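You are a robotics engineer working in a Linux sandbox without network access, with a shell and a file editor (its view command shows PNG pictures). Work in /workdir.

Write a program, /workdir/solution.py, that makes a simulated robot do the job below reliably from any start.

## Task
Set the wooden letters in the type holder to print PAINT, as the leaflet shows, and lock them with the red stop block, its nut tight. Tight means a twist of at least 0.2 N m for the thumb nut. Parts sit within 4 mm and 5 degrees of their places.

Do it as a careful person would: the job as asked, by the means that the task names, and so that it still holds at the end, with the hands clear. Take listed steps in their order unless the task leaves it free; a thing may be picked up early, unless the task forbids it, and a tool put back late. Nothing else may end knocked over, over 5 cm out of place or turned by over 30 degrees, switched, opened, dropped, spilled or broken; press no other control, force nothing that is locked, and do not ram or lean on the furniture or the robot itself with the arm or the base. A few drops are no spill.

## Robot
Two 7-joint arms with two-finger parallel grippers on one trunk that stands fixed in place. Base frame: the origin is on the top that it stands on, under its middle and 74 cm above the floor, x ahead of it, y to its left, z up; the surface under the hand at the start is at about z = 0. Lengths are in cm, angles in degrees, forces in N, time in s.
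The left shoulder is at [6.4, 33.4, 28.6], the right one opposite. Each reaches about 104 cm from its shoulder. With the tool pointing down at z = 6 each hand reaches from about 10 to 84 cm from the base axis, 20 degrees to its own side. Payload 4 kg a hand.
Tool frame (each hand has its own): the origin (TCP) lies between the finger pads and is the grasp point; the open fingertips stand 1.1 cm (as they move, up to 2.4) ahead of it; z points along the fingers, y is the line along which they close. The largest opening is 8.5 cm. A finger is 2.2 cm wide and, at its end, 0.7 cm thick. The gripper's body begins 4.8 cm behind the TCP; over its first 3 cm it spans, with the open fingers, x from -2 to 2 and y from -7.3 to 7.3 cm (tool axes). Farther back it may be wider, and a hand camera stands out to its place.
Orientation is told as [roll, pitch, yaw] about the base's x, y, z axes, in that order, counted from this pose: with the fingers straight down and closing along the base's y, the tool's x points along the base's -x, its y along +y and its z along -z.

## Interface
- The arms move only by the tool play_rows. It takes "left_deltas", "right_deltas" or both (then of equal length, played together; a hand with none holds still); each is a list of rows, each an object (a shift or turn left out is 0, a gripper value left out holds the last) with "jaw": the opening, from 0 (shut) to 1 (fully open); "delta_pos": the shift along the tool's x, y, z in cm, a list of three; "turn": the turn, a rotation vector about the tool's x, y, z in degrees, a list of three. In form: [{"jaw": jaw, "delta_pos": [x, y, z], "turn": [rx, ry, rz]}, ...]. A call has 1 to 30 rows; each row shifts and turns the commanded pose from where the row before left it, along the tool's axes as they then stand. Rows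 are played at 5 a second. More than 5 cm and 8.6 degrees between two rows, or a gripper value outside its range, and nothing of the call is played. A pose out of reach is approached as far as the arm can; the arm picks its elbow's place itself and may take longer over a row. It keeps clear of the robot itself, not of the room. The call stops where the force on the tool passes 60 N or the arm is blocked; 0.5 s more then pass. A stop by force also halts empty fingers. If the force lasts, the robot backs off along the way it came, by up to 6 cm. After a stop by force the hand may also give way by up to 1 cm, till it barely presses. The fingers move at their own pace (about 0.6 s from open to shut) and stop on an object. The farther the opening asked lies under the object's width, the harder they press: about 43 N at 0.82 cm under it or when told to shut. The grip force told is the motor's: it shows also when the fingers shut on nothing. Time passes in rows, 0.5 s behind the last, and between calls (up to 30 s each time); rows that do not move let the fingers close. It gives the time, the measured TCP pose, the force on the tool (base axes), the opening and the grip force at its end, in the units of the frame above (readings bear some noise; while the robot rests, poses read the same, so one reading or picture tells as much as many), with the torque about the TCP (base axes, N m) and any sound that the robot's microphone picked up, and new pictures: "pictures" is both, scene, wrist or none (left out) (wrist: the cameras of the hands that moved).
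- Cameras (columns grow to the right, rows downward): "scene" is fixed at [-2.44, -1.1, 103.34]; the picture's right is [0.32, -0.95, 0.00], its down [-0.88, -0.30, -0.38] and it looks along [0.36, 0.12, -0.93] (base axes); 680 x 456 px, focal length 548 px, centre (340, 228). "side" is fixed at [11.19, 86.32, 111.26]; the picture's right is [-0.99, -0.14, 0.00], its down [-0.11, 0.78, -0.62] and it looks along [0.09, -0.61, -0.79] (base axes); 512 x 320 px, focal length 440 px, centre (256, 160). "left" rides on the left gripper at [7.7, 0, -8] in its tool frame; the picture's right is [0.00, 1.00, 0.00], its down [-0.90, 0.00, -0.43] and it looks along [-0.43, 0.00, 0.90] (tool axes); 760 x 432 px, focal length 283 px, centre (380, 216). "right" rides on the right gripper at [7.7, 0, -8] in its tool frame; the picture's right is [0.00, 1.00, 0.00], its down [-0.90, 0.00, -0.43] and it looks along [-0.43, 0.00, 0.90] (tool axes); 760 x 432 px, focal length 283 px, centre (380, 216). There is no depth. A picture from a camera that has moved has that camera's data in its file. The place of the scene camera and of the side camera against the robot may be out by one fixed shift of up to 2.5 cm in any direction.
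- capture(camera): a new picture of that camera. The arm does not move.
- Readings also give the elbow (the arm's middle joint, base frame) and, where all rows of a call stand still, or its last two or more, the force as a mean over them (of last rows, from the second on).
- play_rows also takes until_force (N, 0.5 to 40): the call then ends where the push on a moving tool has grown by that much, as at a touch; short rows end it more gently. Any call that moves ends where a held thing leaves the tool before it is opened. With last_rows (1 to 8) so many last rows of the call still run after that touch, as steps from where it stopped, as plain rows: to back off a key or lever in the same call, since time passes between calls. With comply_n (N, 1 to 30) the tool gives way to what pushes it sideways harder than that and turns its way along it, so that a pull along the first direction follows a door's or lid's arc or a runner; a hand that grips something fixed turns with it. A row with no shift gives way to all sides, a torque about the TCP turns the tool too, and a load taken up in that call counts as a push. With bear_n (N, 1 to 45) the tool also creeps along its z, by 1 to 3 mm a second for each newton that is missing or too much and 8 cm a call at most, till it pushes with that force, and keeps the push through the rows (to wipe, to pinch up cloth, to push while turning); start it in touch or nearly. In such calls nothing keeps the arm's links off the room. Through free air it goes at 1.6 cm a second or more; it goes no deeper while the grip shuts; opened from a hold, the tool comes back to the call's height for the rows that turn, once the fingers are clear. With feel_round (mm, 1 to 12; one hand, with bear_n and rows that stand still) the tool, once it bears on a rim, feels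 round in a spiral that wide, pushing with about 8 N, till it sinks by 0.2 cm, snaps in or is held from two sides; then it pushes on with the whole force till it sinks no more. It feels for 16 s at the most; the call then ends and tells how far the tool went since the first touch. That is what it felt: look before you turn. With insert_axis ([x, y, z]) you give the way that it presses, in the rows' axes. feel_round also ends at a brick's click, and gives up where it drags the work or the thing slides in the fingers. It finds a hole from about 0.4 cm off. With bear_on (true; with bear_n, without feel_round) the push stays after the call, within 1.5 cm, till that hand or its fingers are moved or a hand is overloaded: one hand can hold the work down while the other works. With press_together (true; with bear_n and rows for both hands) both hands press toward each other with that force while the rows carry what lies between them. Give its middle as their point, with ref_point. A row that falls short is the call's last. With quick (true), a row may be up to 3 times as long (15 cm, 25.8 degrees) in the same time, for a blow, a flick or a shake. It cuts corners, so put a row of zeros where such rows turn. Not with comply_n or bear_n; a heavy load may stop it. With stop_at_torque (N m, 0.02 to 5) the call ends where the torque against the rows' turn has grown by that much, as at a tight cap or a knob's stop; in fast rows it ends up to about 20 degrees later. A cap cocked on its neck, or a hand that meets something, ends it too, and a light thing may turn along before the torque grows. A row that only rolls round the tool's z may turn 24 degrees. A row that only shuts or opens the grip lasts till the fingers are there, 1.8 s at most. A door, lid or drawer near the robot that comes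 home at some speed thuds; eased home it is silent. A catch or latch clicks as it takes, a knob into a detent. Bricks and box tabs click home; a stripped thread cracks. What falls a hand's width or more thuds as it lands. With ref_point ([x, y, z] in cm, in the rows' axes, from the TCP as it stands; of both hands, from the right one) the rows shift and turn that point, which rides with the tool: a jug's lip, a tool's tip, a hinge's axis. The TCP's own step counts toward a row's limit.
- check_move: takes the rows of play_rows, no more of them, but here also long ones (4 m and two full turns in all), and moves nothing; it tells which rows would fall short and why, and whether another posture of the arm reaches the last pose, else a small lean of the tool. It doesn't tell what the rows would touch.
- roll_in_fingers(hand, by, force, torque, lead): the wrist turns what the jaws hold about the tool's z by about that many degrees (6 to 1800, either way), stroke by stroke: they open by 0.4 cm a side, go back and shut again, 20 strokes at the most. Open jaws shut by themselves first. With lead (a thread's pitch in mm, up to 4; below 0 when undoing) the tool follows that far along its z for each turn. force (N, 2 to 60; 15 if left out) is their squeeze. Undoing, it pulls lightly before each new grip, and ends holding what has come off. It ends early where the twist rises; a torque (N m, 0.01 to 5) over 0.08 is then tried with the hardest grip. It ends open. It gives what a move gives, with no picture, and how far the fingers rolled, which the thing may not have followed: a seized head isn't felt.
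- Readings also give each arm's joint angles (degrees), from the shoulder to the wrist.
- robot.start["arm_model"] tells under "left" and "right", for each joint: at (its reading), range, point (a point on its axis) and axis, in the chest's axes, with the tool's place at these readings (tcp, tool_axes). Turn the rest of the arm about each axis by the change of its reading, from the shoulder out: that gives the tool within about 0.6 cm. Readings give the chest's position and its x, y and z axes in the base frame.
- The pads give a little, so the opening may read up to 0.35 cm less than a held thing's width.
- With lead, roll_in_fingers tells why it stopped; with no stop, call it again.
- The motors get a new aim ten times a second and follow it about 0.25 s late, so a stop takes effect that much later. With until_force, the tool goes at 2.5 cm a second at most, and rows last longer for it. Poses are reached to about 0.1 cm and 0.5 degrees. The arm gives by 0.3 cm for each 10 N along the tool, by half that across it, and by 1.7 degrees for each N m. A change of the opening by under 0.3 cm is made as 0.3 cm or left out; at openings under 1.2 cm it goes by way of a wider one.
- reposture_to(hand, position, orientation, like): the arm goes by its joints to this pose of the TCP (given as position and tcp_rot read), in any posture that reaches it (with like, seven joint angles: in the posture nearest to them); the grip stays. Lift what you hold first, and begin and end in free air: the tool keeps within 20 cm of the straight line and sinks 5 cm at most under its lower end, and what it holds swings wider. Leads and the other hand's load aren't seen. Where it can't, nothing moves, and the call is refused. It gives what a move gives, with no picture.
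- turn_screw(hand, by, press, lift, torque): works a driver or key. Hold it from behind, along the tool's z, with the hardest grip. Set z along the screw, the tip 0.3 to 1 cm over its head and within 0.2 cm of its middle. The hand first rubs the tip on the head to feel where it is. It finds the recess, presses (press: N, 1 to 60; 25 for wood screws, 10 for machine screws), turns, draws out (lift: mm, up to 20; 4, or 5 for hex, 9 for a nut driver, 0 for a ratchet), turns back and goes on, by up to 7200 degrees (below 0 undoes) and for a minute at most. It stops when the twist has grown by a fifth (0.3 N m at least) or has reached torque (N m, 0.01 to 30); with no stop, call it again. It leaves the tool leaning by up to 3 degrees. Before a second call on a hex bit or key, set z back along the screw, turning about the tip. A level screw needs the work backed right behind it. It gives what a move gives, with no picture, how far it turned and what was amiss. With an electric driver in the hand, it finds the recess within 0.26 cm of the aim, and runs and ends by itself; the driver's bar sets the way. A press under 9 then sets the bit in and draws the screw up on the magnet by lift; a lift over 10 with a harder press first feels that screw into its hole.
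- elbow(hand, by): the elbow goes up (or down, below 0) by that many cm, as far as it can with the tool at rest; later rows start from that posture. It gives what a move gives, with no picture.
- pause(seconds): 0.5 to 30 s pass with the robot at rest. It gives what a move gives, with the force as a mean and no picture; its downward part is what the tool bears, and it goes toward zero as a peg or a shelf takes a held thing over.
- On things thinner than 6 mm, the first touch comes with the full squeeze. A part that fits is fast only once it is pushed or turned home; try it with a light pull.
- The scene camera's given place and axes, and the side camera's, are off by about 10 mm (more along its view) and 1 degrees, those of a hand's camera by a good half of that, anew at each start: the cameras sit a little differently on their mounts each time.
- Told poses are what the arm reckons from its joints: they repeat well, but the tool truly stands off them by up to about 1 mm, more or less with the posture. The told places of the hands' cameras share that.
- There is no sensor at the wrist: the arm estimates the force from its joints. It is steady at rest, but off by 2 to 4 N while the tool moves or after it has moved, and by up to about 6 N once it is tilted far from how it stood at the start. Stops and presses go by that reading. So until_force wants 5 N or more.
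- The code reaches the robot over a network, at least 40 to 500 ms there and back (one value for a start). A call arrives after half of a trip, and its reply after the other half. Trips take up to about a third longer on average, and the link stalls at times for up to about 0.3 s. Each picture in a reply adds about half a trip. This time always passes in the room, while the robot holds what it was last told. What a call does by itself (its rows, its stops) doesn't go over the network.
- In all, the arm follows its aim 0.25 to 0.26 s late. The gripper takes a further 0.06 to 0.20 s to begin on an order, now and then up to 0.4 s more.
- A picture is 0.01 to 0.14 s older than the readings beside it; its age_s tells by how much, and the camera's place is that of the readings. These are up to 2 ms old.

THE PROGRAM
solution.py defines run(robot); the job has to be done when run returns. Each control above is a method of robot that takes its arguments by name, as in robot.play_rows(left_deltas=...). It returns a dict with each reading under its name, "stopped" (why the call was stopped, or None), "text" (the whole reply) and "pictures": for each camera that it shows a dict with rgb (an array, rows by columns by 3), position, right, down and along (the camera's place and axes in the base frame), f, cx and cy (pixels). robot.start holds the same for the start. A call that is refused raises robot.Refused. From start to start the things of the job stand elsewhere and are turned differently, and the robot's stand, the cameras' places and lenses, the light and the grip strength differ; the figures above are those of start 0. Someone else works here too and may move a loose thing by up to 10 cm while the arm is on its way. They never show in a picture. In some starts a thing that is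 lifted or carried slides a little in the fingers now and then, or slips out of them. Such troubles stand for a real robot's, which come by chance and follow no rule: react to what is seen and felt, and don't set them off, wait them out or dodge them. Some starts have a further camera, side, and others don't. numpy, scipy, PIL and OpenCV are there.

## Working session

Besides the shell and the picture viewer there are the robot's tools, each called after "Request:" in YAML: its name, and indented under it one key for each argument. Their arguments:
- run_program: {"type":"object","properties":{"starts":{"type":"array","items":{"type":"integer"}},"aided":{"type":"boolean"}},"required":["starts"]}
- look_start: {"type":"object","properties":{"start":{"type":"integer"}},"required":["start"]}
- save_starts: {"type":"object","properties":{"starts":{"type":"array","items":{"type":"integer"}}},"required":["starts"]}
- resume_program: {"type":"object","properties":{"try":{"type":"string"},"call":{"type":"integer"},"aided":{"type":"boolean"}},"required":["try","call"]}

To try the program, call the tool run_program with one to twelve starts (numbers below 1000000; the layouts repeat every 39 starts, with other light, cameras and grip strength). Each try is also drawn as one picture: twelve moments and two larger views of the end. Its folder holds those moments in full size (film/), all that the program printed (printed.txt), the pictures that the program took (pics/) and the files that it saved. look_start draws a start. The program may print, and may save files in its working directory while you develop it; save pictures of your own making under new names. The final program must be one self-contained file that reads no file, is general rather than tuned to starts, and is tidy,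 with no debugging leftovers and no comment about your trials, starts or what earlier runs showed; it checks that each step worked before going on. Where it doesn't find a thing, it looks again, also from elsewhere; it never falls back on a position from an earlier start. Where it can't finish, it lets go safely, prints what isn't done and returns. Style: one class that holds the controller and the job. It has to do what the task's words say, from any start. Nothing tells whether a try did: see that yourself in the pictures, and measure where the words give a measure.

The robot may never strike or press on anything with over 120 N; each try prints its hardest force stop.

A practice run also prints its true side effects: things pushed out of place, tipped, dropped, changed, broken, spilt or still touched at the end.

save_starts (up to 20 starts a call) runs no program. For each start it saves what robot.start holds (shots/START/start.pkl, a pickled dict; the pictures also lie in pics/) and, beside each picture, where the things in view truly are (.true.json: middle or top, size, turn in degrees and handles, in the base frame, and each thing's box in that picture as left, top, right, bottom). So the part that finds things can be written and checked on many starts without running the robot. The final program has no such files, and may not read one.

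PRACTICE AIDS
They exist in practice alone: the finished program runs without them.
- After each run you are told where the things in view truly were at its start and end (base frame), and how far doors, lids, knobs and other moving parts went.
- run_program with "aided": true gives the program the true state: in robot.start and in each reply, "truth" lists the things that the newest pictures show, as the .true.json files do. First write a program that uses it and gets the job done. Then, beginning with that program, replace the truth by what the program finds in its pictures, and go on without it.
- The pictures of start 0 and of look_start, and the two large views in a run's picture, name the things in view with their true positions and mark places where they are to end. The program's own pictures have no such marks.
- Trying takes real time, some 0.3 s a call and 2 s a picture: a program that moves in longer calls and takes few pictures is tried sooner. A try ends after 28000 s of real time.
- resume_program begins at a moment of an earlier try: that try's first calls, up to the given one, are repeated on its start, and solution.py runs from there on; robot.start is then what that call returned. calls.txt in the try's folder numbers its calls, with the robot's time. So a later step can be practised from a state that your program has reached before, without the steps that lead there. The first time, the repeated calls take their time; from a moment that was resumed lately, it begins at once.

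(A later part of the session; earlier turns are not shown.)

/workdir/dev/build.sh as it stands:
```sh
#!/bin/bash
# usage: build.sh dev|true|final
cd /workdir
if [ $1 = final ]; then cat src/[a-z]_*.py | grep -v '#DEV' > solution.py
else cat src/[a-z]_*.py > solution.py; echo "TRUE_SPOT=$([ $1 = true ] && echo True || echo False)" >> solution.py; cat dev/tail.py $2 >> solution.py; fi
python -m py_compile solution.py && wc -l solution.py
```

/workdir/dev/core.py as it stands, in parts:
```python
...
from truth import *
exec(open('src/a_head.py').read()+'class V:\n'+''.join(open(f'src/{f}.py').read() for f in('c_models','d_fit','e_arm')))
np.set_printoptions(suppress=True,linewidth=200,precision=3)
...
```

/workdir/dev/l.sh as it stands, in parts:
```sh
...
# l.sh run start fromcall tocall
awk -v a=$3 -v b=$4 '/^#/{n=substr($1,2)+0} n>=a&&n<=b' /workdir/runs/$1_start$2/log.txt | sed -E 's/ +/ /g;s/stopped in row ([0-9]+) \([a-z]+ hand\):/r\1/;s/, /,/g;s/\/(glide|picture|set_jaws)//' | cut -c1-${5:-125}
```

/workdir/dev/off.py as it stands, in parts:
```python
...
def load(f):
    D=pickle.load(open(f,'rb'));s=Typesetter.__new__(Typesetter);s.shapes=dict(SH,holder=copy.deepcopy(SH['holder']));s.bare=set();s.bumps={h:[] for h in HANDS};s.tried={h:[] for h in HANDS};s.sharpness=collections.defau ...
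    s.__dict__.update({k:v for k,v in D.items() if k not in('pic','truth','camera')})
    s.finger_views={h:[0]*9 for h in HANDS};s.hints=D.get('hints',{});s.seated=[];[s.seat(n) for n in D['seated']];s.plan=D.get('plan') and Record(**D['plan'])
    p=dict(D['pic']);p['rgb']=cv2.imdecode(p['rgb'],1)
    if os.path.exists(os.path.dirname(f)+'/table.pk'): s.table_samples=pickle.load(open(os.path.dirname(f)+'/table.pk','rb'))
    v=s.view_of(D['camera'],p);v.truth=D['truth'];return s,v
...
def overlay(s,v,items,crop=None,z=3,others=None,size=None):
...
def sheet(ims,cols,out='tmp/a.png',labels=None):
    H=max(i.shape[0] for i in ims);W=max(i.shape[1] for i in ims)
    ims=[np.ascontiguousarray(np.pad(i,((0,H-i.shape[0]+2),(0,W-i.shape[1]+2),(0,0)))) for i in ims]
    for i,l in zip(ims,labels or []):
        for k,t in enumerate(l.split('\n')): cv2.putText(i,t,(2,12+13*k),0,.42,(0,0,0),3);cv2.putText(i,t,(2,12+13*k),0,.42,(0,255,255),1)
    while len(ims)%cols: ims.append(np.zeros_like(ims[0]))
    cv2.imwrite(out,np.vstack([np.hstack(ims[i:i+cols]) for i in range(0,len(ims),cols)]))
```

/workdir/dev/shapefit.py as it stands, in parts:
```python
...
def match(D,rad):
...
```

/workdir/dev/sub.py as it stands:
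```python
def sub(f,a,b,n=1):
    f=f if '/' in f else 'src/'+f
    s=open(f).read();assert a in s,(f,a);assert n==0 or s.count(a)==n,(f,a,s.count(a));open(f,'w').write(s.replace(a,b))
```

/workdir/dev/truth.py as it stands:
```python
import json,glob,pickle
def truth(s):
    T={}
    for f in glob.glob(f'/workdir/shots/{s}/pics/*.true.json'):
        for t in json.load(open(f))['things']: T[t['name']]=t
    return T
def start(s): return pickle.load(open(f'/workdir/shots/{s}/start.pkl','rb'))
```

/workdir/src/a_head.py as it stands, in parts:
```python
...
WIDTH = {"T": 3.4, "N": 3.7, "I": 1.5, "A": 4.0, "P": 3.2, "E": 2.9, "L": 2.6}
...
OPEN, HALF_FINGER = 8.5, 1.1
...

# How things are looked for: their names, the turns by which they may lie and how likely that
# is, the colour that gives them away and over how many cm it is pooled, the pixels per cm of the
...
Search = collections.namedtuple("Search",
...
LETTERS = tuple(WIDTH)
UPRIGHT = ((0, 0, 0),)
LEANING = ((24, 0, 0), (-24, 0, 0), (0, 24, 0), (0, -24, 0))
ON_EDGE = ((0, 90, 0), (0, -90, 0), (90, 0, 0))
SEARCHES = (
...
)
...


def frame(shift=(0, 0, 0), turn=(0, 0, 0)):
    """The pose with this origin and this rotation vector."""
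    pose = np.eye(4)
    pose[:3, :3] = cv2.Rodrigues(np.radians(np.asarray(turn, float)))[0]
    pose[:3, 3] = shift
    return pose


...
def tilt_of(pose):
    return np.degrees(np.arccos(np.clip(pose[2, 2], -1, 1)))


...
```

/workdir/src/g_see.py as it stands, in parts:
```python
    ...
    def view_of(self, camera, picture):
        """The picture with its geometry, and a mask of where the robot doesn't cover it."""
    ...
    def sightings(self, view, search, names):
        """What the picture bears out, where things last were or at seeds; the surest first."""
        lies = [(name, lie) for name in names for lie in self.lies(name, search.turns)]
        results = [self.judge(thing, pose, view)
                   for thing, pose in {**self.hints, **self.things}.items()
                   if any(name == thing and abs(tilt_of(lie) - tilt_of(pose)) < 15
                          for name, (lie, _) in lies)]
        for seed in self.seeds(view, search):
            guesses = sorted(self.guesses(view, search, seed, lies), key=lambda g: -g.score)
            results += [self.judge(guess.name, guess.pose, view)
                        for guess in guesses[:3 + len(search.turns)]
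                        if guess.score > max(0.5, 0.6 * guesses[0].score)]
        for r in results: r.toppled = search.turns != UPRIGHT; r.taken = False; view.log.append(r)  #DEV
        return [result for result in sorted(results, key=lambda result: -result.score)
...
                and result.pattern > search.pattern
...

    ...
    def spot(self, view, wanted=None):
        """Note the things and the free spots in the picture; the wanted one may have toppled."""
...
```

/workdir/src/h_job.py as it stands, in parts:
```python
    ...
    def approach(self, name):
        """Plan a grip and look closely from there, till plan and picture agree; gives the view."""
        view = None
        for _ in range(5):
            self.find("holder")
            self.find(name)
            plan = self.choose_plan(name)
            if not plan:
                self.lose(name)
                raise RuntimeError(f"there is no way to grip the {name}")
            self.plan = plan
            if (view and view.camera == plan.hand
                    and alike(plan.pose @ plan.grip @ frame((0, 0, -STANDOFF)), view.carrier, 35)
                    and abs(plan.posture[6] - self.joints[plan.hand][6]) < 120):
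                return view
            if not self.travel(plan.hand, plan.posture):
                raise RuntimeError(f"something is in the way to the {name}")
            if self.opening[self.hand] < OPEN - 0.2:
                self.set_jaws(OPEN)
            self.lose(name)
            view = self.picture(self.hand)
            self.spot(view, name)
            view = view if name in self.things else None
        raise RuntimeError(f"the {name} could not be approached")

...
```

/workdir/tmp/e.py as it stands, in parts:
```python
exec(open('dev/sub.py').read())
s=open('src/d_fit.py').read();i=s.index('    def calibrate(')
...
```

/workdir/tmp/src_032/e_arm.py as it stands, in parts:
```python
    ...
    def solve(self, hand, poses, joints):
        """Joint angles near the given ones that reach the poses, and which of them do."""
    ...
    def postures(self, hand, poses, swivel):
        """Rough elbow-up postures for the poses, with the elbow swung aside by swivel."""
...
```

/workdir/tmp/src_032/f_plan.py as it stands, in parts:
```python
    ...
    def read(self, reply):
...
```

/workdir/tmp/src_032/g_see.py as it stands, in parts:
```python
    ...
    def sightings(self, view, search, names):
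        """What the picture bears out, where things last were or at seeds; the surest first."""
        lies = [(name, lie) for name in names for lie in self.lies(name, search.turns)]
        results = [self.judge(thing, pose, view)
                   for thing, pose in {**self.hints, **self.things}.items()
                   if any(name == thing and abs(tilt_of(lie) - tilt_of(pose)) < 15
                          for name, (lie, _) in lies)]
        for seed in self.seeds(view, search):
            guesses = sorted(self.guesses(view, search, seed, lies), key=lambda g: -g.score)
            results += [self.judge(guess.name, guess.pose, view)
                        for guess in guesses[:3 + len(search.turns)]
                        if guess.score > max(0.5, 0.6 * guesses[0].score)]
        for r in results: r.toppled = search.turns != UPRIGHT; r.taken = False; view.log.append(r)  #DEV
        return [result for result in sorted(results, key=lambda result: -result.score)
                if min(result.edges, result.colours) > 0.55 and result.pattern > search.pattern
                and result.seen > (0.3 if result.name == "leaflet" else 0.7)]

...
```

View /workdir/tmp/a.png

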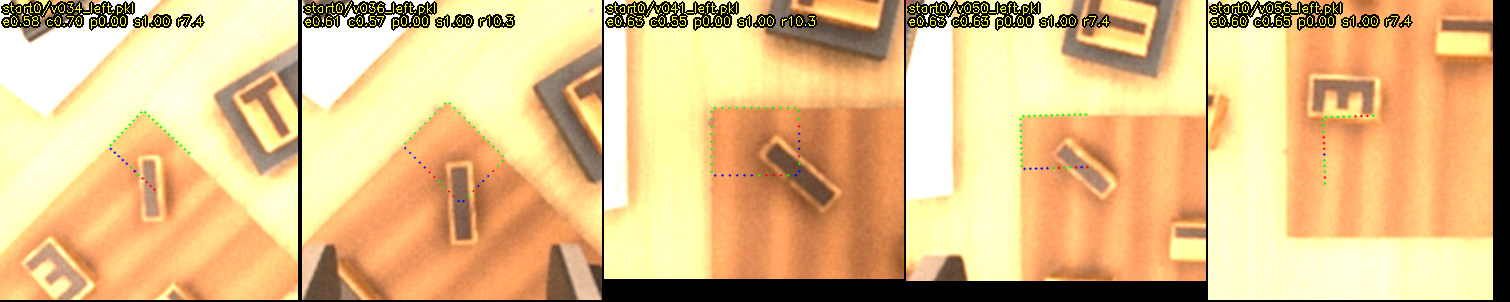

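```bash
cd /workdir; python - <<'E'
exec(open('dev/sub.py').read())
f='src/a_head.py'
s=open(f).read()
a=s.index("# How things are looked for");b=s.index("def frame(")
s=s[:a]+'''# How things are looked for: their names, the turns by which they may lie and how likely that
# is, the colour that gives them away and over how many cm it is pooled, the pixels per cm of the
# search, how far it goes from such a patch, and how well the colours and the pattern of light and
# dark must match.
Search = collections.namedtuple("Search",
                                "names turns likely colour pool scale reach colours pattern")
LETTERS = tuple(WIDTH)
UPRIGHT = ((0, 0, 0),)
LEANING = ((24, 0, 0), (-24, 0, 0), (0, 24, 0), (0, -24, 0))
ON_EDGE = ((0, 90, 0), (0, -90, 0), (90, 0, 0))
SEARCHES = (
    Search(("leaflet",), UPRIGHT, 1, "red", 1.0, 2, 3, 0.55, 0.35),
    Search(("holder",), UPRIGHT, 1, "print", 2.5, 2, 12, 0.55, 0.1),
    Search(("stop",), UPRIGHT, 1, "red", 1.2, 4, 2.5, 0.55, 0.1),
    Search(LETTERS, UPRIGHT, 1, "dark", 0.9, 5, 2, 0.55, 0.5),
    Search(("nut",), UPRIGHT, 1, "brass", 0.8, 6, 1, 0.55, 0.1),
    Search(("stop",), LEANING + ON_EDGE, 0.95, "red", 1.2, 4, 2.5, 0.55, -1),
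    Search(("nut",), ((0, 180, 0),), 0.95, "brass", 0.8, 6, 1, 0.55, 0.1),
    Search(("nut",), ((0, 35, 0), (0, 90, 0)), 0.9, "brass", 0.8, 12, 1, 0.55, -1),
    Search(LETTERS, LEANING, 0.75, "dark", 0.9, 5, 2, 0.6, 0.62),
    Search(LETTERS, (*ON_EDGE, (-90, 0, 0), (0, 180, 0)), 0.85, "block", 0.9, 5, 2, 0.7, -1),
)
LEAST_SEEN = {"leaflet": 0.3, "I": 0.9, "other": 0.7}       # how much of a thing must be in view


'''+s[b:]
open(f,'w').write(s)
sub('src/g_see.py','''                if min(result.edges, result.colours) > 0.55 and result.pattern > search.pattern
                and result.seen > (0.3 if result.name == "leaflet" else 0.7)]''','''                if result.edges > 0.55 and result.colours > search.colours
                and result.pattern > search.pattern
                and result.seen > LEAST_SEEN.get(result.name, LEAST_SEEN["other"])]''')
E
timeout 560 python dev/want.py
```

```text
Counter({'ok': 411, 'WRONG': 15, 'miss': 2, 'rej': 1}) dt 1.785795277666666 4.752357254999993
```

```bash
cd /workdir; dev/build.sh final; awk 'length>100{print FILENAME": "FNR": "length}' solution.py; grep -nE "DEV|truth|open\(|pickle|print\(|start [0-9]|trial|run 0" solution.py; python -m pyflakes solution.py 2>&1 | head -3; python - <<'E'
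import ast,re,collections
s=open('/workdir/solution.py').read();t=ast.parse(s)
words=collections.Counter(re.findall(r'\w+',s))
for n in ast.walk(t):
    if isinstance(n,ast.FunctionDef):
        if words[n.name]<2: print('unused def',n.name)
        st={x.id for x in ast.walk(n) if isinstance(x,ast.Name) and isinstance(x.ctx,ast.Store)}|{a.arg for a in n.args.args}
        ld={x.id for x in ast.walk(n) if isinstance(x,ast.Name) and isinstance(x.ctx,ast.Load)}
        if st-ld-{'_'}: print(n.name,'unused',st-ld-{'_'})
for n in t.body:
    if isinstance(n,ast.Assign):
        for x in ast.walk(n):
            if isinstance(x,ast.Name) and isinstance(x.ctx,ast.Store) and words[x.id]<2: print('unused const',x.id)
    if isinstance(n,(ast.Import,ast.ImportFrom)):
        for a in n.names:
            if words[a.asname or a.name]<2: print('unused import',a.name)
st={x.attr for x in ast.walk(t) if isinstance(x,ast.Attribute) and isinstance(x.ctx,ast.Store)};ld={x.attr for x in ast.walk(t) if isinstance(x,ast.Attribute) and isinstance(x.ctx,ast.Load)}
print('attrs never read',st-ld)
E
cp solution.py tmp/final_a.py
```

```text
1537 solution.py
1519:                        print(f"Setback: {trouble}")
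1526:            print(f"Giving up: {trouble}")
1532:        print(f"Not done: {', '.join(left)} not in place, the type isn't locked." if left
python3.13: No module named pyflakes
unused def run
unused def __init__
attrs never read set()
```

```bash
cd /workdir; cmp solution.py tmp/final_a.py && echo same
```

```text
same
```

Request:
run_program:
  starts: [5000,5001,5002,5003,5004,5005]
  aided: false

```text
start 5000: the program ran to its end; ended at 928 s after 280 calls; force stops 0; side effects: none; picture: runs/034_start5000/film.png
truly, at the start (base frame, cm): type holder middle [33.8, -4.2, 1.7], turned -87.0 degrees; letter t block middle [15.8, 9.7, 1.2], turned 65.0 degrees; letter n block middle [49.4, 27.2, 1.2], turned 137.0 degrees; letter i block middle [43.9, 8.3, 0.8], turned 82.0 degrees; letter a block middle [23.2, 0.8, 1.2], turned 72.0 degrees; letter p block middle [20.0, 23.2, 1.2], turned -141.0 degrees; stop block middle [39.4, -31.5, 1.5], turned 113.0 degrees; thumb nut middle [25.3, -22.2, 0.7], turned 153.0 degrees; poster type leaflet middle [59.1, -8.7, 13.3], turned -88.0 degrees; letter e block middle [39.4, 23.1, 1.8], turned -93.0 degrees; letter l block middle [30.5, 18.9, 1.8], turned -92.0 degrees; letter board middle [35.0, 21.5, 0.3], turned -90.0 degrees; stop block board middle [34.9, -34.3, 0.3], turned -84.0 degrees
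truly, at the end (base frame, cm): type holder middle [33.8, -4.3, 1.7], turned -87.0 degrees; letter t block middle [33.4, 5.0, 2.1], turned -87.0 degrees; letter n block middle [33.5, 1.5, 2.1], turned 93.0 degrees; letter i block middle [33.6, -1.1, 2.1], turned -87.0 degrees; letter a block middle [33.7, -3.9, 2.1], turned -87.0 degrees; letter p block middle [34.0, -7.5, 2.1], turned -87.0 degrees; stop block middle [34.1, -12.1, 1.8], turned -87.0 degrees; thumb nut middle [34.2, -13.0, 3.4], turned 136.0 degrees; purple painting shirt middle [37.0, 64.1, 0.6], its own corners (two of the hem, then the upper outer ends) [[20.3, 41.0, 0.8], [53.6, 41.0, 0.3], [62.1, 75.5, 0.3], [11.8, 75.5, 0.8]], the middle of its top edge [37.0, 84.4, 0.6], 100% lying open; orange painting shirt middle [33.0, 64.1, 0.2], its own corners (two of the hem, then the upper outer ends) [[16.3, 41.0, 0.2], [49.6, 41.0, 0.2], [58.2, 75.6, 0.2], [7.7, 75.6, 0.3]], the middle of its top edge [33.0, 84.4, 0.2], 100% lying open; stop block board middle [34.9, -34.3, 0.3], turned -84.0 degrees; letter e block middle [39.4, 23.1, 1.8], turned -93.0 degrees; pink rag middle [25.9, -79.7, 1.8], its own corners [[25.6, -83.3, 0.1], [30.3, -71.7, 0.3], [28.6, -74.4, 2.5], [19.4, -90.8, 0.1]], 29% lying open; letter board middle [35.0, 21.5, 0.3], turned -90.0 degrees
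Setback: the T is no longer where it was
PAINT is set and locked.

start 5001: the program ran to its end; ended at 580 s after 194 calls; force stops 0; side effects: none; picture: runs/034_start5001/film.png
truly, at the start (base frame, cm): type holder middle [36.5, -18.2, 1.7], turned -81.0 degrees; letter t block middle [37.4, 26.7, 1.2], turned -18.0 degrees; letter n block middle [12.3, 20.3, 1.2], turned 4.0 degrees; letter i block middle [21.2, -4.2, 1.2], turned -32.0 degrees; letter a block middle [25.0, -15.3, 1.2], turned 19.0 degrees; letter p block middle [49.7, 24.6, 1.2], turned -78.0 degrees; stop block middle [42.1, -41.3, 1.5], turned -124.0 degrees; thumb nut middle [21.4, -30.0, 0.7], turned -173.0 degrees; poster type leaflet middle [57.7, -14.0, 13.3], turned -89.0 degrees; stop block board middle [36.7, -42.8, 0.3], turned -106.0 degrees; letter e block middle [39.4, 13.1, 1.8], turned -93.0 degrees; letter board middle [35.0, 11.5, 0.3], turned -90.0 degrees; letter l block middle [30.5, 8.9, 1.8], turned -92.0 degrees
truly, at the end (base frame, cm): type holder middle [36.5, -18.2, 1.7], turned -81.0 degrees; letter t block middle [35.1, -9.0, 2.1], turned -81.0 degrees; letter n block middle [35.6, -12.5, 2.1], turned -81.0 degrees; letter i block middle [36.1, -15.1, 2.1], turned -81.0 degrees; letter a block middle [36.4, -17.8, 2.1], turned -81.0 degrees; letter p block middle [37.0, -21.4, 2.1], turned -81.0 degrees; stop block middle [37.7, -25.9, 1.8], turned -81.0 degrees; thumb nut middle [37.8, -26.9, 3.4], turned -128.0 degrees; purple painting shirt middle [37.0, 54.1, 0.6], its own corners (two of the hem, then the upper outer ends) [[20.3, 31.0, 0.8], [53.6, 31.0, 0.3], [62.1, 65.5, 0.3], [11.8, 65.5, 0.8]], the middle of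 its top edge [37.0, 74.4, 0.6], 100% lying open; orange painting shirt middle [33.0, 54.1, 0.2], its own corners (two of the hem, then the upper outer ends) [[16.3, 31.0, 0.2], [49.7, 31.0, 0.2], [58.2, 65.6, 0.2], [7.7, 65.6, 0.3]], the middle of its top edge [33.0, 74.4, 0.2], 100% lying open; stop block board middle [36.7, -42.8, 0.3], turned -106.0 degrees
PAINT is set and locked.

start 5002: the program ran to its end; ended at 511 s after 178 calls; force stops 0; side effects: none; picture: runs/034_start5002/film.png
truly, at the start (base frame, cm): type holder middle [33.9, -6.1, 1.7], turned -103.0 degrees; letter t block middle [21.9, 3.1, 1.2], turned 172.0 degrees; letter n block middle [47.9, 24.4, 1.2], turned 134.0 degrees; letter i block middle [15.9, 9.7, 1.2], turned -153.0 degrees; letter a block middle [21.8, -14.8, 1.2], turned 64.0 degrees; letter p block middle [44.8, 9.1, 1.5], turned -41.0 degrees; stop block middle [40.8, -25.0, 1.5], turned 126.0 degrees; thumb nut middle [21.6, -22.7, 0.7], turned -103.0 degrees; stop block board middle [34.5, -31.4, 0.3], turned -103.0 degrees; letter e block middle [39.4, 23.1, 1.8], turned -93.0 degrees; poster type leaflet middle [59.9, -7.6, 13.3], turned -92.0 degrees; letter l block middle [30.5, 18.9, 1.8], turned -92.0 degrees; letter board middle [35.0, 21.5, 0.3], turned -90.0 degrees
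truly, at the end (base frame, cm): type holder middle [33.9, -6.1, 1.7], turned -102.0 degrees; letter t block middle [35.9, 3.0, 2.1], turned -102.0 degrees; letter n block middle [35.1, -0.5, 2.1], turned 78.0 degrees; letter i block middle [34.6, -3.0, 2.1], turned -102.0 degrees; letter a block middle [34.1, -5.7, 2.1], turned -102.0 degrees; letter p block middle [33.3, -9.2, 2.1], turned -102.0 degrees; stop block middle [32.2, -13.7, 1.8], turned -102.0 degrees; thumb nut middle [32.1, -14.7, 3.4], turned -107.0 degrees; purple painting shirt middle [37.0, 64.1, 0.6], its own corners (two of the hem, then the upper outer ends) [[20.3, 41.0, 0.8], [53.6, 41.0, 0.3], [62.1, 75.5, 0.3], [11.8, 75.5, 0.8]], the middle of its top edge [37.0, 84.4, 0.6], 100% lying open; orange painting shirt middle [33.0, 64.1, 0.2], its own corners (two of the hem, then the upper outer ends) [[16.3, 41.0, 0.2], [49.6, 41.0, 0.2], [58.2, 75.6, 0.2], [7.7, 75.6, 0.3]], the middle of its top edge [33.0, 84.4, 0.2], 100% lying open; stop block board middle [34.4, -31.4, 0.3], turned -103.0 degrees; letter e block middle [39.4, 23.1, 1.8], turned -93.0 degrees; pink rag middle [25.9, -79.7, 1.8], its own corners [[25.6, -83.3, 0.1], [30.3, -71.7, 0.3], [28.6, -74.4, 2.5], [19.4, -90.8, 0.1]], 29% lying open; letter board middle [35.0, 21.5, 0.3], turned -90.0 degrees
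Setback: the stop isn't properly in the fingers
PAINT is set and locked.

start 5003: the program ran to its end; ended at 700 s after 266 calls; force stops 0; side effects: none; picture: runs/034_start5003/film.png
truly, at the start (base frame, cm): type holder middle [30.6, 5.0, 1.7], turned -99.0 degrees; letter t block middle [8.8, 43.1, 1.2], turned -17.0 degrees; letter n block middle [28.0, 42.8, 1.8], turned -91.0 degrees; letter i block middle [17.5, 10.5, 1.2], turned 54.0 degrees; letter a block middle [38.2, 25.4, 1.8], turned -114.0 degrees; letter p block middle [45.1, 41.7, 1.2], turned -37.0 degrees; stop block middle [20.8, -17.7, 1.2], turned 73.0 degrees; thumb nut middle [14.9, 0.5, 0.7], turned -142.0 degrees; poster type leaflet middle [54.3, 1.7, 13.3], turned -88.0 degrees; letter e block middle [34.4, 33.1, 1.8], turned -93.0 degrees; letter board middle [30.0, 31.5, 0.3], turned -90.0 degrees; letter l block middle [25.5, 28.9, 1.8], turned -92.0 degrees; stop block board middle [29.3, -22.4, 0.3], turned -81.0 degrees; purple painting shirt middle [32.0, 74.1, 0.6], its own corners (two of the hem, then the upper outer ends) [[15.3, 51.0, 0.8], [48.6, 51.0, 0.3], [57.1, 85.5, 0.3], [6.8, 85.5, 0.8]], the middle of its top edge [32.0, 94.4, 0.6], 100% lying open; orange painting shirt middle [28.0, 74.1, 0.2], its own corners (two of the hem, then the upper outer ends) [[11.3, 51.0, 0.2], [44.6, 51.0, 0.2], [53.2, 85.6, 0.2], [2.7, 85.6, 0.3]], the middle of its top edge [28.0, 94.4, 0.2], 100% lying open
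truly, at the end (base frame, cm): type holder middle [30.6, 5.0, 1.7], turned -99.0 degrees; letter t block middle [32.0, 14.2, 2.1], turned -99.0 degrees; letter n block middle [31.4, 10.7, 2.1], turned -99.0 degrees; letter i block middle [31.1, 8.1, 2.1], turned 81.0 degrees; letter a block middle [30.6, 5.4, 2.1], turned -99.0 degrees; letter p block middle [30.1, 1.8, 2.1], turned -99.0 degrees; stop block middle [29.4, -2.7, 1.8], turned -99.0 degrees; thumb nut middle [29.2, -3.7, 3.4], turned -106.0 degrees; letter e block middle [34.4, 33.1, 1.8], turned -93.0 degrees; letter board middle [30.0, 31.5, 0.3], turned -90.0 degrees; purple painting shirt middle [32.0, 74.1, 0.6], its own corners (two of the hem, then the upper outer ends) [[15.3, 51.0, 0.8], [48.6, 51.0, 0.3], [57.1, 85.5, 0.3], [6.8, 85.5, 0.8]], the middle of its top edge [32.0, 94.4, 0.6], 100% lying open; pink rag middle [20.9, -69.7, 1.8], its own corners [[20.6, -73.3, 0.1], [25.3, -61.7, 0.3], [23.6, -64.4, 2.5], [14.4, -80.8, 0.1]], 29% lying open; letter l block middle [25.5, 28.9, 1.8], turned -92.0 degrees; orange painting shirt middle [28.0, 74.1, 0.2], its own corners (two of the hem, then the upper outer ends) [[11.3, 51.0, 0.2], [44.6, 51.0, 0.2], [53.2, 85.6, 0.2], [2.7, 85.6, 0.3]], the middle of its top edge [28.0, 94.4, 0.2], 100% lying open; stop block board middle [29.3, -22.4, 0.3], turned -81.0 degrees
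Setback: stopped (left hand): the held thing left the tool; the commanded pose is now the measured one
Setback: stopped (right hand): the held thing left the tool; the commanded pose is now the measured one
Setback: the P is no longer where it was
Setback: the nut isn't properly in the fingers
PAINT is set and locked.

start 5004: the program ran to its end; ended at 655 s after 199 calls; force stops 0; side effects: none; picture: runs/034_start5004/film.png
truly, at the start (base frame, cm): type holder middle [25.4, -9.1, 1.7], turned -92.0 degrees; letter t block middle [13.7, 9.5, 1.5], turned -119.0 degrees; letter n block middle [2.5, 13.0, 1.2], turned 40.0 degrees; letter i block middle [20.9, 6.4, 1.2], turned -101.0 degrees; letter a block middle [34.7, -15.9, 1.2], turned 129.0 degrees; letter p block middle [27.7, 11.5, 1.8], turned -40.0 degrees; stop block middle [41.7, -41.9, 0.9], turned 4.0 degrees; thumb nut middle [12.6, -19.1, 0.7], turned -1.0 degrees; poster type leaflet middle [49.9, -7.6, 13.3], turned -89.0 degrees; stop block board middle [26.7, -33.3, 0.3], turned -97.0 degrees; letter e block middle [29.4, 23.1, 1.8], turned -93.0 degrees
truly, at the end (base frame, cm): type holder middle [25.3, -9.1, 1.7], turned -92.0 degrees; letter t block middle [25.6, 0.2, 2.1], turned -92.0 degrees; letter n block middle [25.5, -3.4, 2.1], turned 88.0 degrees; letter i block middle [25.4, -6.0, 2.1], turned -92.0 degrees; letter a block middle [25.4, -8.7, 2.1], turned -92.0 degrees; letter p block middle [25.2, -12.3, 2.1], turned -92.0 degrees; stop block middle [25.1, -16.9, 1.8], turned -92.0 degrees; thumb nut middle [25.0, -17.9, 3.4], turned 54.0 degrees; purple painting shirt middle [27.0, 64.1, 0.6], its own corners (two of the hem, then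 the upper outer ends) [[10.3, 41.0, 0.8], [43.6, 41.0, 0.3], [52.1, 75.5, 0.3], [1.8, 75.5, 0.8]], the middle of its top edge [27.0, 84.4, 0.6], 100% lying open; orange painting shirt middle [23.0, 64.1, 0.2], its own corners (two of the hem, then the upper outer ends) [[6.3, 41.0, 0.2], [39.6, 41.0, 0.2], [48.2, 75.6, 0.2], [-2.3, 75.6, 0.3]], the middle of its top edge [23.0, 84.4, 0.2], 100% lying open; stop block board middle [26.7, -33.3, 0.3], turned -97.0 degrees; letter e block middle [29.4, 23.1, 1.8], turned -93.0 degrees
PAINT is set and locked.

start 5005: the program ran to its end; ended at 1137 s after 367 calls; force stops 0; side effects: none; picture: runs/034_start5005/film.png
truly, at the start (base frame, cm): type holder middle [23.7, 2.5, 1.7], turned -68.0 degrees; letter t block middle [39.5, 30.4, 1.2], turned 76.0 degrees; letter n block middle [17.7, 39.9, 1.8], turned 23.0 degrees; letter i block middle [8.9, 19.0, 1.2], turned -123.0 degrees; letter a block middle [20.4, 18.7, 1.6], turned 96.0 degrees; letter p block middle [32.7, 20.2, 1.8], turned 167.0 degrees; stop block middle [34.6, -26.0, 0.9], turned 107.0 degrees; thumb nut middle [34.9, -34.1, 0.7], turned -117.0 degrees; poster type leaflet middle [49.8, 2.8, 13.3], turned -90.0 degrees; letter e block middle [28.8, 33.0, 1.8], turned -92.0 degrees; letter board middle [24.4, 31.3, 0.3], turned -89.0 degrees; letter l block middle [20.0, 28.6, 1.8], turned -91.0 degrees; stop block board middle [22.6, -20.8, 0.3], turned -98.0 degrees
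truly, at the end (base frame, cm): type holder middle [23.7, 2.4, 1.7], turned -69.0 degrees; letter t block middle [20.3, 11.1, 2.1], turned -68.0 degrees; letter n block middle [21.6, 7.8, 2.1], turned 112.0 degrees; letter i block middle [22.5, 5.3, 2.1], turned 112.0 degrees; letter a block middle [23.5, 2.8, 2.1], turned -68.0 degrees; letter p block middle [24.8, -0.6, 2.1], turned -68.0 degrees; stop block middle [26.5, -4.9, 1.8], turned -68.0 degrees; thumb nut middle [26.9, -5.8, 3.4], turned -62.0 degrees; letter e block middle [28.8, 33.0, 1.8], turned -92.0 degrees; letter board middle [24.4, 31.3, 0.3], turned -89.0 degrees; purple painting shirt middle [27.0, 74.1, 0.6], its own corners (two of the hem, then the upper outer ends) [[10.3, 51.0, 0.8], [43.6, 51.0, 0.3], [52.2, 85.5, 0.3], [1.8, 85.5, 0.8]], the middle of its top edge [27.0, 94.4, 0.6], 100% lying open; letter l block middle [20.0, 28.6, 1.8], turned -91.0 degrees; orange painting shirt middle [23.0, 74.1, 0.2], its own corners (two of the hem, then the upper outer ends) [[6.3, 51.0, 0.2], [39.7, 51.0, 0.2], [48.2, 85.6, 0.2], [-2.2, 85.6, 0.3]], the middle of its top edge [23.0, 94.4, 0.2], 100% lying open; pink rag middle [15.9, -69.7, 1.8], its own corners [[15.5, -73.4, 0.1], [20.3, -61.7, 0.3], [18.6, -64.4, 2.5], [9.4, -80.8, 0.1]], 29% lying open
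Setback: the I is no longer where it was
Setback: the A isn't properly in the fingers
Setback: the stop isn't properly in the fingers
Setback: stopped (right hand): the held thing left the tool; the commanded pose is now the measured one
Setback: the nut isn't properly in the fingers
Setback: the nut could not be approached
Setback: the nut could not be approached
Setback: the nut isn't properly in the fingers
PAINT is set and locked.
```

View /workdir/runs/034_start5005/film.png

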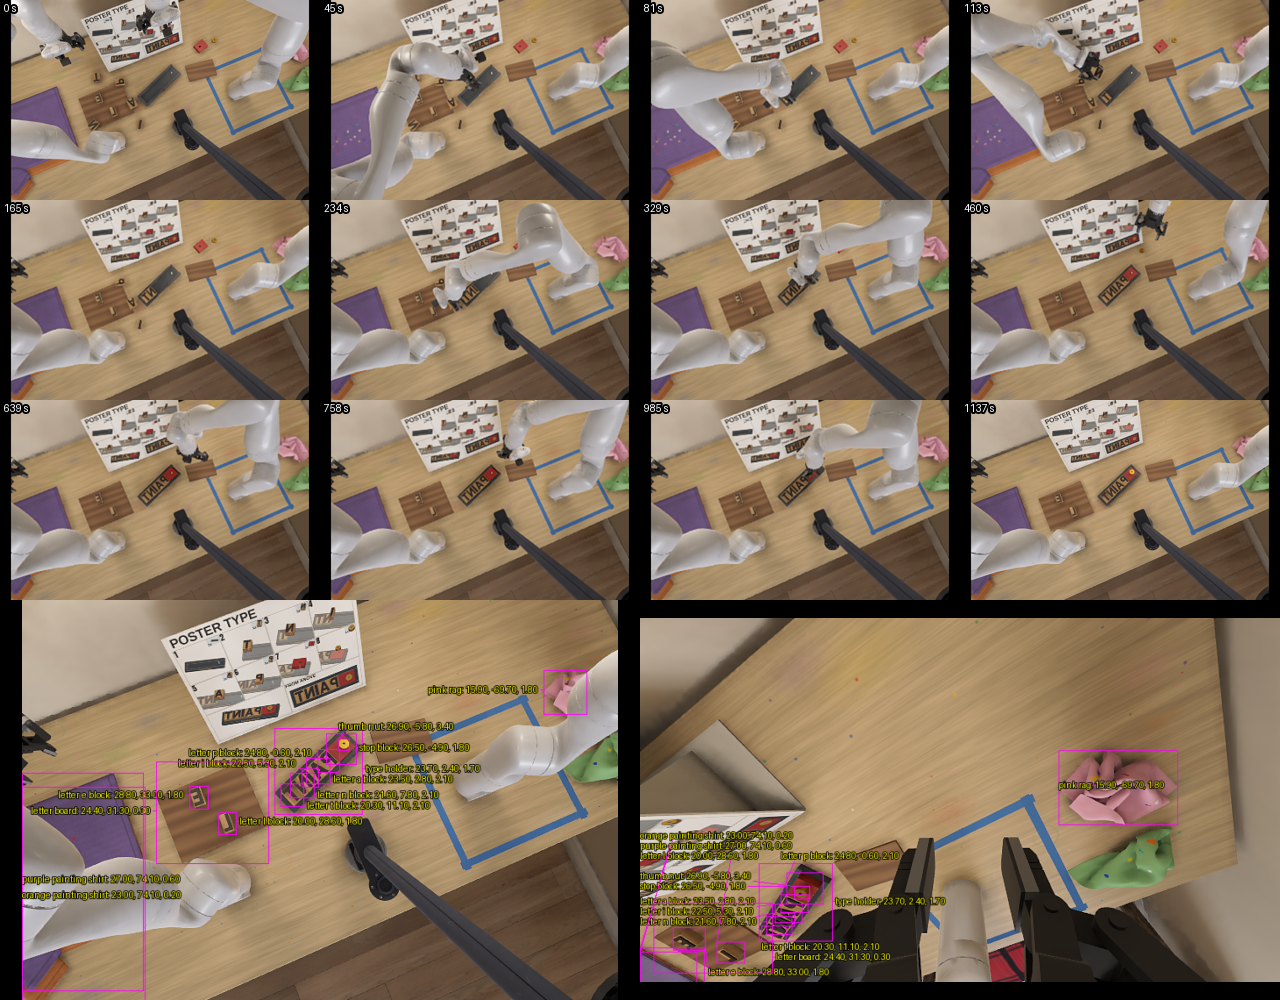

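```bash
cd /workdir; ls runs/034_start5005; ls runs/034_start5005/pics | wc -l; ls runs/034_start5005/pics | tail -3; grep roll_in runs/034_start5005/calls.txt | tail -2 | cut -c1-260; tail -8 runs/034_start5005/calls.txt | cut -c1-220
```

```text
calls.txt
film
film.png
pics
printed.txt
solution.py
182
372_right.png
418_right.json
418_right.png
319 985.1 s roll_in_fingers
322 999.2 s roll_in_fingers
359 1115.8 s play_rows
360 1117.0 s play_rows
361 1126.1 s play_rows
362 1127.5 s play_rows
363 1129.3 s play_rows
364 1129.6 s capture
365 1133.6 s reposture_to
366 1136.8 s reposture_to
```

```bash
cd /workdir; cat > tmp/t6.py <<'E'
exec(open('dev/off.py').read())
F=[f for f in sorted(glob.glob(f'runs/{sys.argv[1]}/pics/*.png')) if 'scene' not in f and 'side' not in f and int(sys.argv[2])<=int(os.path.basename(f)[:3])<=int(sys.argv[3])]
sheet([cv2.resize(cv2.imread(f)[110:350,260:500],(170,170),interpolation=cv2.INTER_AREA) for f in F],9,labels=[os.path.basename(f)[:5] for f in F])
E
python tmp/t6.py 034_start5005 225 420
```

```text
(no output)
```

View /workdir/tmp/a.png

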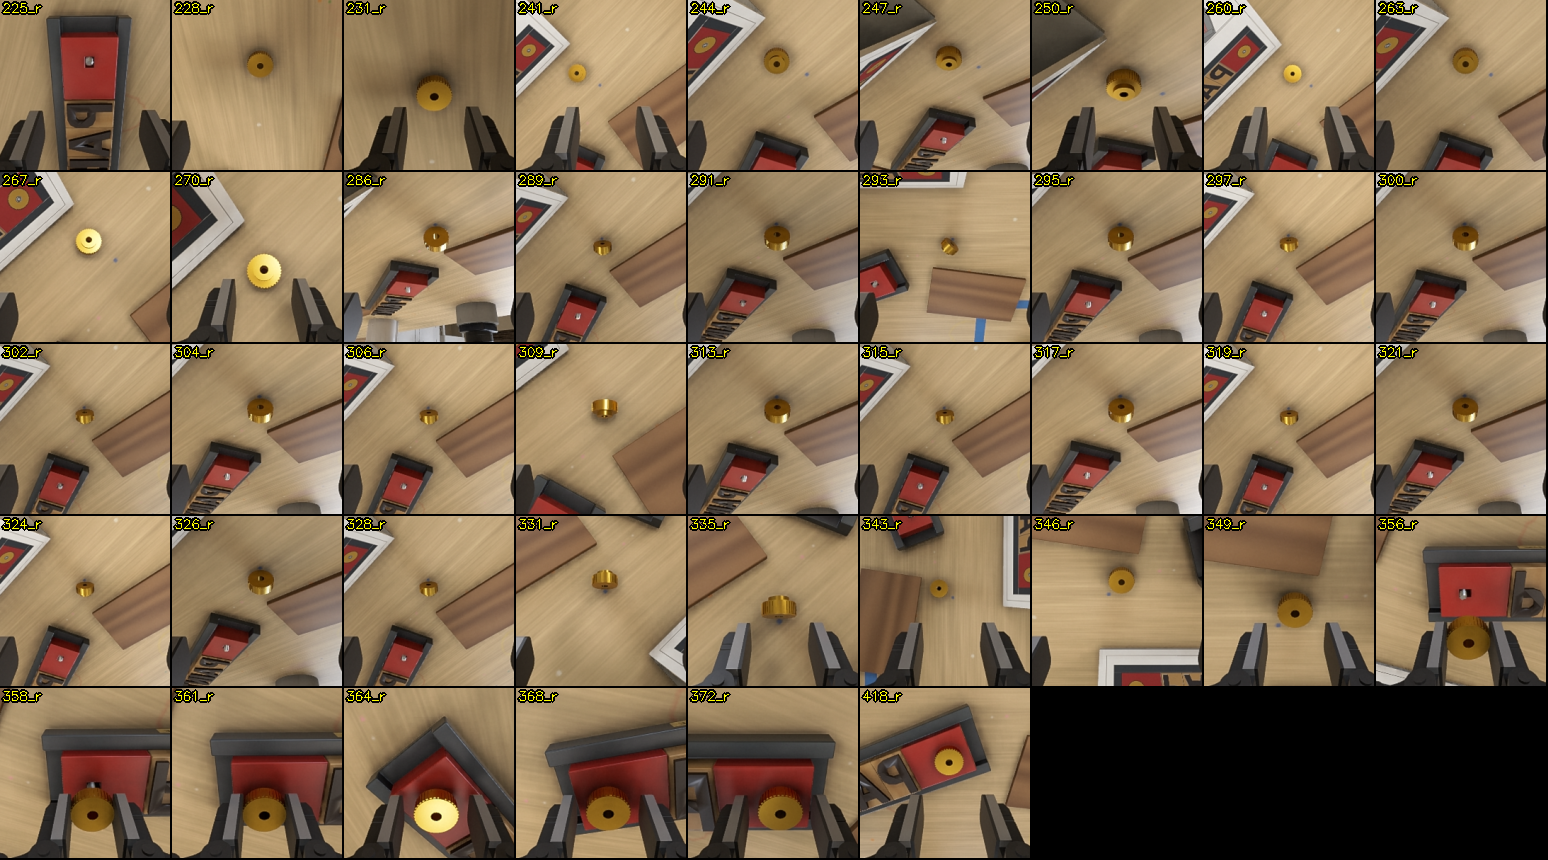

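```bash
cd /workdir; python - <<'E'
exec(open('dev/sub.py').read())
sub('src/h_job.py','''            view = view if name in self.things else None
''','''            if name not in self.things:
                self.tried[plan.hand].append(plan.pose @ plan.grip)
                view = None
''')
E
dev/build.sh dev
```

```text
1591 solution.py
```

```bash
cd /workdir; grep -c "self.tried\[plan.hand\].append" solution.py; grep -c "DEV TAIL" solution.py
```

```text
1
1
```

Request:
run_program:
  starts: [5005,5000]
  aided: true

```text
start 5005: the program ran to its end; ended at 817 s after 237 calls; force stops 0; side effects: none; picture: runs/035_start5005/film.png
truly, at the start (base frame, cm): type holder middle [23.7, 2.5, 1.7], turned -68.0 degrees; letter t block middle [39.5, 30.4, 1.2], turned 76.0 degrees; letter n block middle [17.7, 39.9, 1.8], turned 23.0 degrees; letter i block middle [8.9, 19.0, 1.2], turned -123.0 degrees; letter a block middle [20.4, 18.7, 1.6], turned 96.0 degrees; letter p block middle [32.7, 20.2, 1.8], turned 167.0 degrees; stop block middle [34.6, -26.0, 0.9], turned 107.0 degrees; thumb nut middle [34.9, -34.1, 0.7], turned -117.0 degrees; poster type leaflet middle [49.8, 2.8, 13.3], turned -90.0 degrees; letter e block middle [28.8, 33.0, 1.8], turned -92.0 degrees; letter board middle [24.4, 31.3, 0.3], turned -89.0 degrees; letter l block middle [20.0, 28.6, 1.8], turned -91.0 degrees; stop block board middle [22.6, -20.8, 0.3], turned -98.0 degrees
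truly, at the end (base frame, cm): type holder middle [23.7, 2.3, 1.7], turned -69.0 degrees; letter t block middle [20.3, 11.0, 2.1], turned -69.0 degrees; letter n block middle [21.6, 7.7, 2.1], turned -69.0 degrees; letter i block middle [22.5, 5.2, 2.1], turned 111.0 degrees; letter a block middle [23.5, 2.7, 2.1], turned -69.0 degrees; letter p block middle [24.8, -0.7, 2.1], turned -69.0 degrees; stop block middle [26.5, -5.0, 1.8], turned -69.0 degrees; thumb nut middle [26.9, -5.9, 3.4], turned 149.0 degrees; letter e block middle [28.8, 33.0, 1.8], turned -92.0 degrees; letter board middle [24.4, 31.3, 0.3], turned -89.0 degrees; purple painting shirt middle [27.0, 74.1, 0.6], its own corners (two of the hem, then the upper outer ends) [[10.3, 51.0, 0.8], [43.6, 51.0, 0.3], [52.2, 85.5, 0.3], [1.8, 85.5, 0.8]], the middle of its top edge [27.0, 94.4, 0.6], 100% lying open; letter l block middle [20.0, 28.6, 1.8], turned -91.0 degrees; orange painting shirt middle [23.0, 74.1, 0.2], its own corners (two of the hem, then the upper outer ends) [[6.3, 51.0, 0.2], [39.7, 51.0, 0.2], [48.2, 85.6, 0.2], [-2.2, 85.6, 0.3]], the middle of its top edge [23.0, 94.4, 0.2], 100% lying open; pink rag middle [15.9, -69.7, 1.8], its own corners [[15.5, -73.4, 0.1], [20.3, -61.7, 0.3], [18.6, -64.4, 2.5], [9.4, -80.8, 0.1]], 29% lying open
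N isn't properly in the fingers | PAINT is set and locked. cpu 125 MB 221

start 5000: the program ran to its end; ended at 741 s after 212 calls; force stops 0; side effects: none; picture: runs/035_start5000/film.png
truly, at the start (base frame, cm): type holder middle [33.8, -4.2, 1.7], turned -87.0 degrees; letter t block middle [15.8, 9.7, 1.2], turned 65.0 degrees; letter n block middle [49.4, 27.2, 1.2], turned 137.0 degrees; letter i block middle [43.9, 8.3, 0.8], turned 82.0 degrees; letter a block middle [23.2, 0.8, 1.2], turned 72.0 degrees; letter p block middle [20.0, 23.2, 1.2], turned -141.0 degrees; stop block middle [39.4, -31.5, 1.5], turned 113.0 degrees; thumb nut middle [25.3, -22.2, 0.7], turned 153.0 degrees; poster type leaflet middle [59.1, -8.7, 13.3], turned -88.0 degrees; letter e block middle [39.4, 23.1, 1.8], turned -93.0 degrees; letter l block middle [30.5, 18.9, 1.8], turned -92.0 degrees; letter board middle [35.0, 21.5, 0.3], turned -90.0 degrees; stop block board middle [34.9, -34.3, 0.3], turned -84.0 degrees
truly, at the end (base frame, cm): type holder middle [33.8, -4.2, 1.7], turned -87.0 degrees; letter t block middle [33.4, 5.0, 2.1], turned -87.0 degrees; letter n block middle [33.5, 1.5, 2.1], turned 93.0 degrees; letter i block middle [33.6, -1.1, 2.1], turned -87.0 degrees; letter a block middle [33.7, -3.8, 2.1], turned -87.0 degrees; letter p block middle [33.9, -7.4, 2.1], turned -87.0 degrees; stop block middle [34.2, -12.0, 1.8], turned -87.0 degrees; thumb nut middle [34.3, -13.0, 3.4], turned 149.0 degrees; purple painting shirt middle [37.0, 64.1, 0.6], its own corners (two of the hem, then the upper outer ends) [[20.3, 41.0, 0.8], [53.6, 41.0, 0.3], [62.1, 75.5, 0.3], [11.8, 75.5, 0.8]], the middle of its top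 edge [37.0, 84.4, 0.6], 100% lying open; orange painting shirt middle [33.0, 64.1, 0.2], its own corners (two of the hem, then the upper outer ends) [[16.3, 41.0, 0.2], [49.6, 41.0, 0.2], [58.2, 75.6, 0.2], [7.7, 75.6, 0.3]], the middle of its top edge [33.0, 84.4, 0.2], 100% lying open; stop block board middle [34.9, -34.3, 0.3], turned -84.0 degrees; letter e block middle [39.4, 23.1, 1.8], turned -93.0 degrees; pink rag middle [25.9, -79.7, 1.8], its own corners [[25.6, -83.3, 0.1], [30.3, -71.7, 0.3], [28.6, -74.4, 2.5], [19.4, -90.8, 0.1]], 29% lying open; letter board middle [35.0, 21.5, 0.3], turned -90.0 degrees
A isn't properly in the fingers | PAINT is set and locked. cpu 149 MB 237
```

```bash
cd /workdir; for s in 5000 5005; do grep -E "tighten(/run_down)? [lr] " runs/035_start$s/log.txt | sed -E 's/\[[^]]*\]//g' | cut -c1-170 | sed -n '3,6p;$p'; grep -E "tighten/set_jaws" runs/035_start$s/log.txt | head -1 | awk '{print $NF}'; grep -c "^  spot" runs/035_start$s/log.txt; done
cat > tmp/t7.py <<'E'
exec(open('dev/off.py').read())
ims=[];L=[]
base=sorted(glob.glob('runs/035_start5005/v*_right.pkl'))[-2]
for k in sys.argv[1:]:
    s,v0=load(base);s.held={};s.things.pop('nut',None);s.hints.pop('nut',None)
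    f=f'runs/034_start5005/pics/{k}_right';J=json.load(open(f+'.json'))
    if k==sys.argv[1]: print(J)
E
python tmp/t7.py 291
```

```text
#205 tighten/run_down l 720.1   F  w 3.84 g0  fingers rolled: 326.0 | strokes: 4 | stopped: the twist at the wrist rose to the torque asked for
#208 tighten l 728.2   F  w 2.57 g26  stopped in row 19 (left hand): the torque grew by the amount asked; the commanded pose is now the measured one
#208 tighten l 728.2   F  w 2.57 g26  stopped in row 19 (left hand): the torque grew by the amount asked; the commanded pose is now the measured one
g26
25
#190 tighten/run_down r 655.2   F  w 3.84 g0  fingers rolled: 613.0 | strokes: 7
#193 tighten/run_down r 677.9   F  w 3.84 g0  fingers rolled: 2.0 | strokes: 2 | stopped: the twist at the wrist rose to the torque asked for
#196 tighten r 688.8   F  w 2.6 g23  
#200 tighten r 700.9   F  w 2.6 g23  
#232 tighten r 806.8   F  w 2.6 g23  
g23
19
{'position': [43.3, -26.33, 15.49], 'right': [-0.663, -0.7486, 0.0032], 'down': [-0.4894, 0.4366, 0.7549], 'along': [-0.5664, 0.4989, -0.6558], 'f': 283.0, 'cx': 380.0, 'cy': 216.0, 'age_s': 0.044}
```

```bash
cd /workdir; cat > tmp/t7.py <<'E'
exec(open('dev/off.py').read())
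ims=[];L=[]
base=sorted(glob.glob('runs/035_start5005/v*_right.pkl'))[-2]
for k in sys.argv[1:]:
    s,v0=load(base);s.held={};s.things.pop('nut',None);s.hints.pop('nut',None)
    if 'hint' in globals(): s.hints['nut']=hint
    f=f'runs/034_start5005/pics/{k}_right';J=json.load(open(f+'.json'));J['rgb']=cv2.imread(f+'.png')[...,::-1]
    v=s.view_of('right',J);s.joints['right']=s.solve('right',v.carrier[None],s.postures('right',v.carrier[None],0))[0][0];s.opening['right']=OPEN
    v=s.view_of('right',J);s.spot(v,'nut')
    for r in sorted([r for r in v.log if r.name=='nut'],key=lambda r:-r.score)[:2]:
        ims.append(overlay(s,v,[('nut',r.pose)],8,z=6,others={},size=240));L.append(k+' t%.0f %s\ne%.2f c%.2f p%.2f'%(tilt_of(r.pose),r.taken,r.edges,r.colours,r.pattern))
        if r.taken: hint=r.pose
sheet(ims,6,labels=L)
E
python tmp/t7.py 289 291 286 304 309 331
```

```text
(no output)
```

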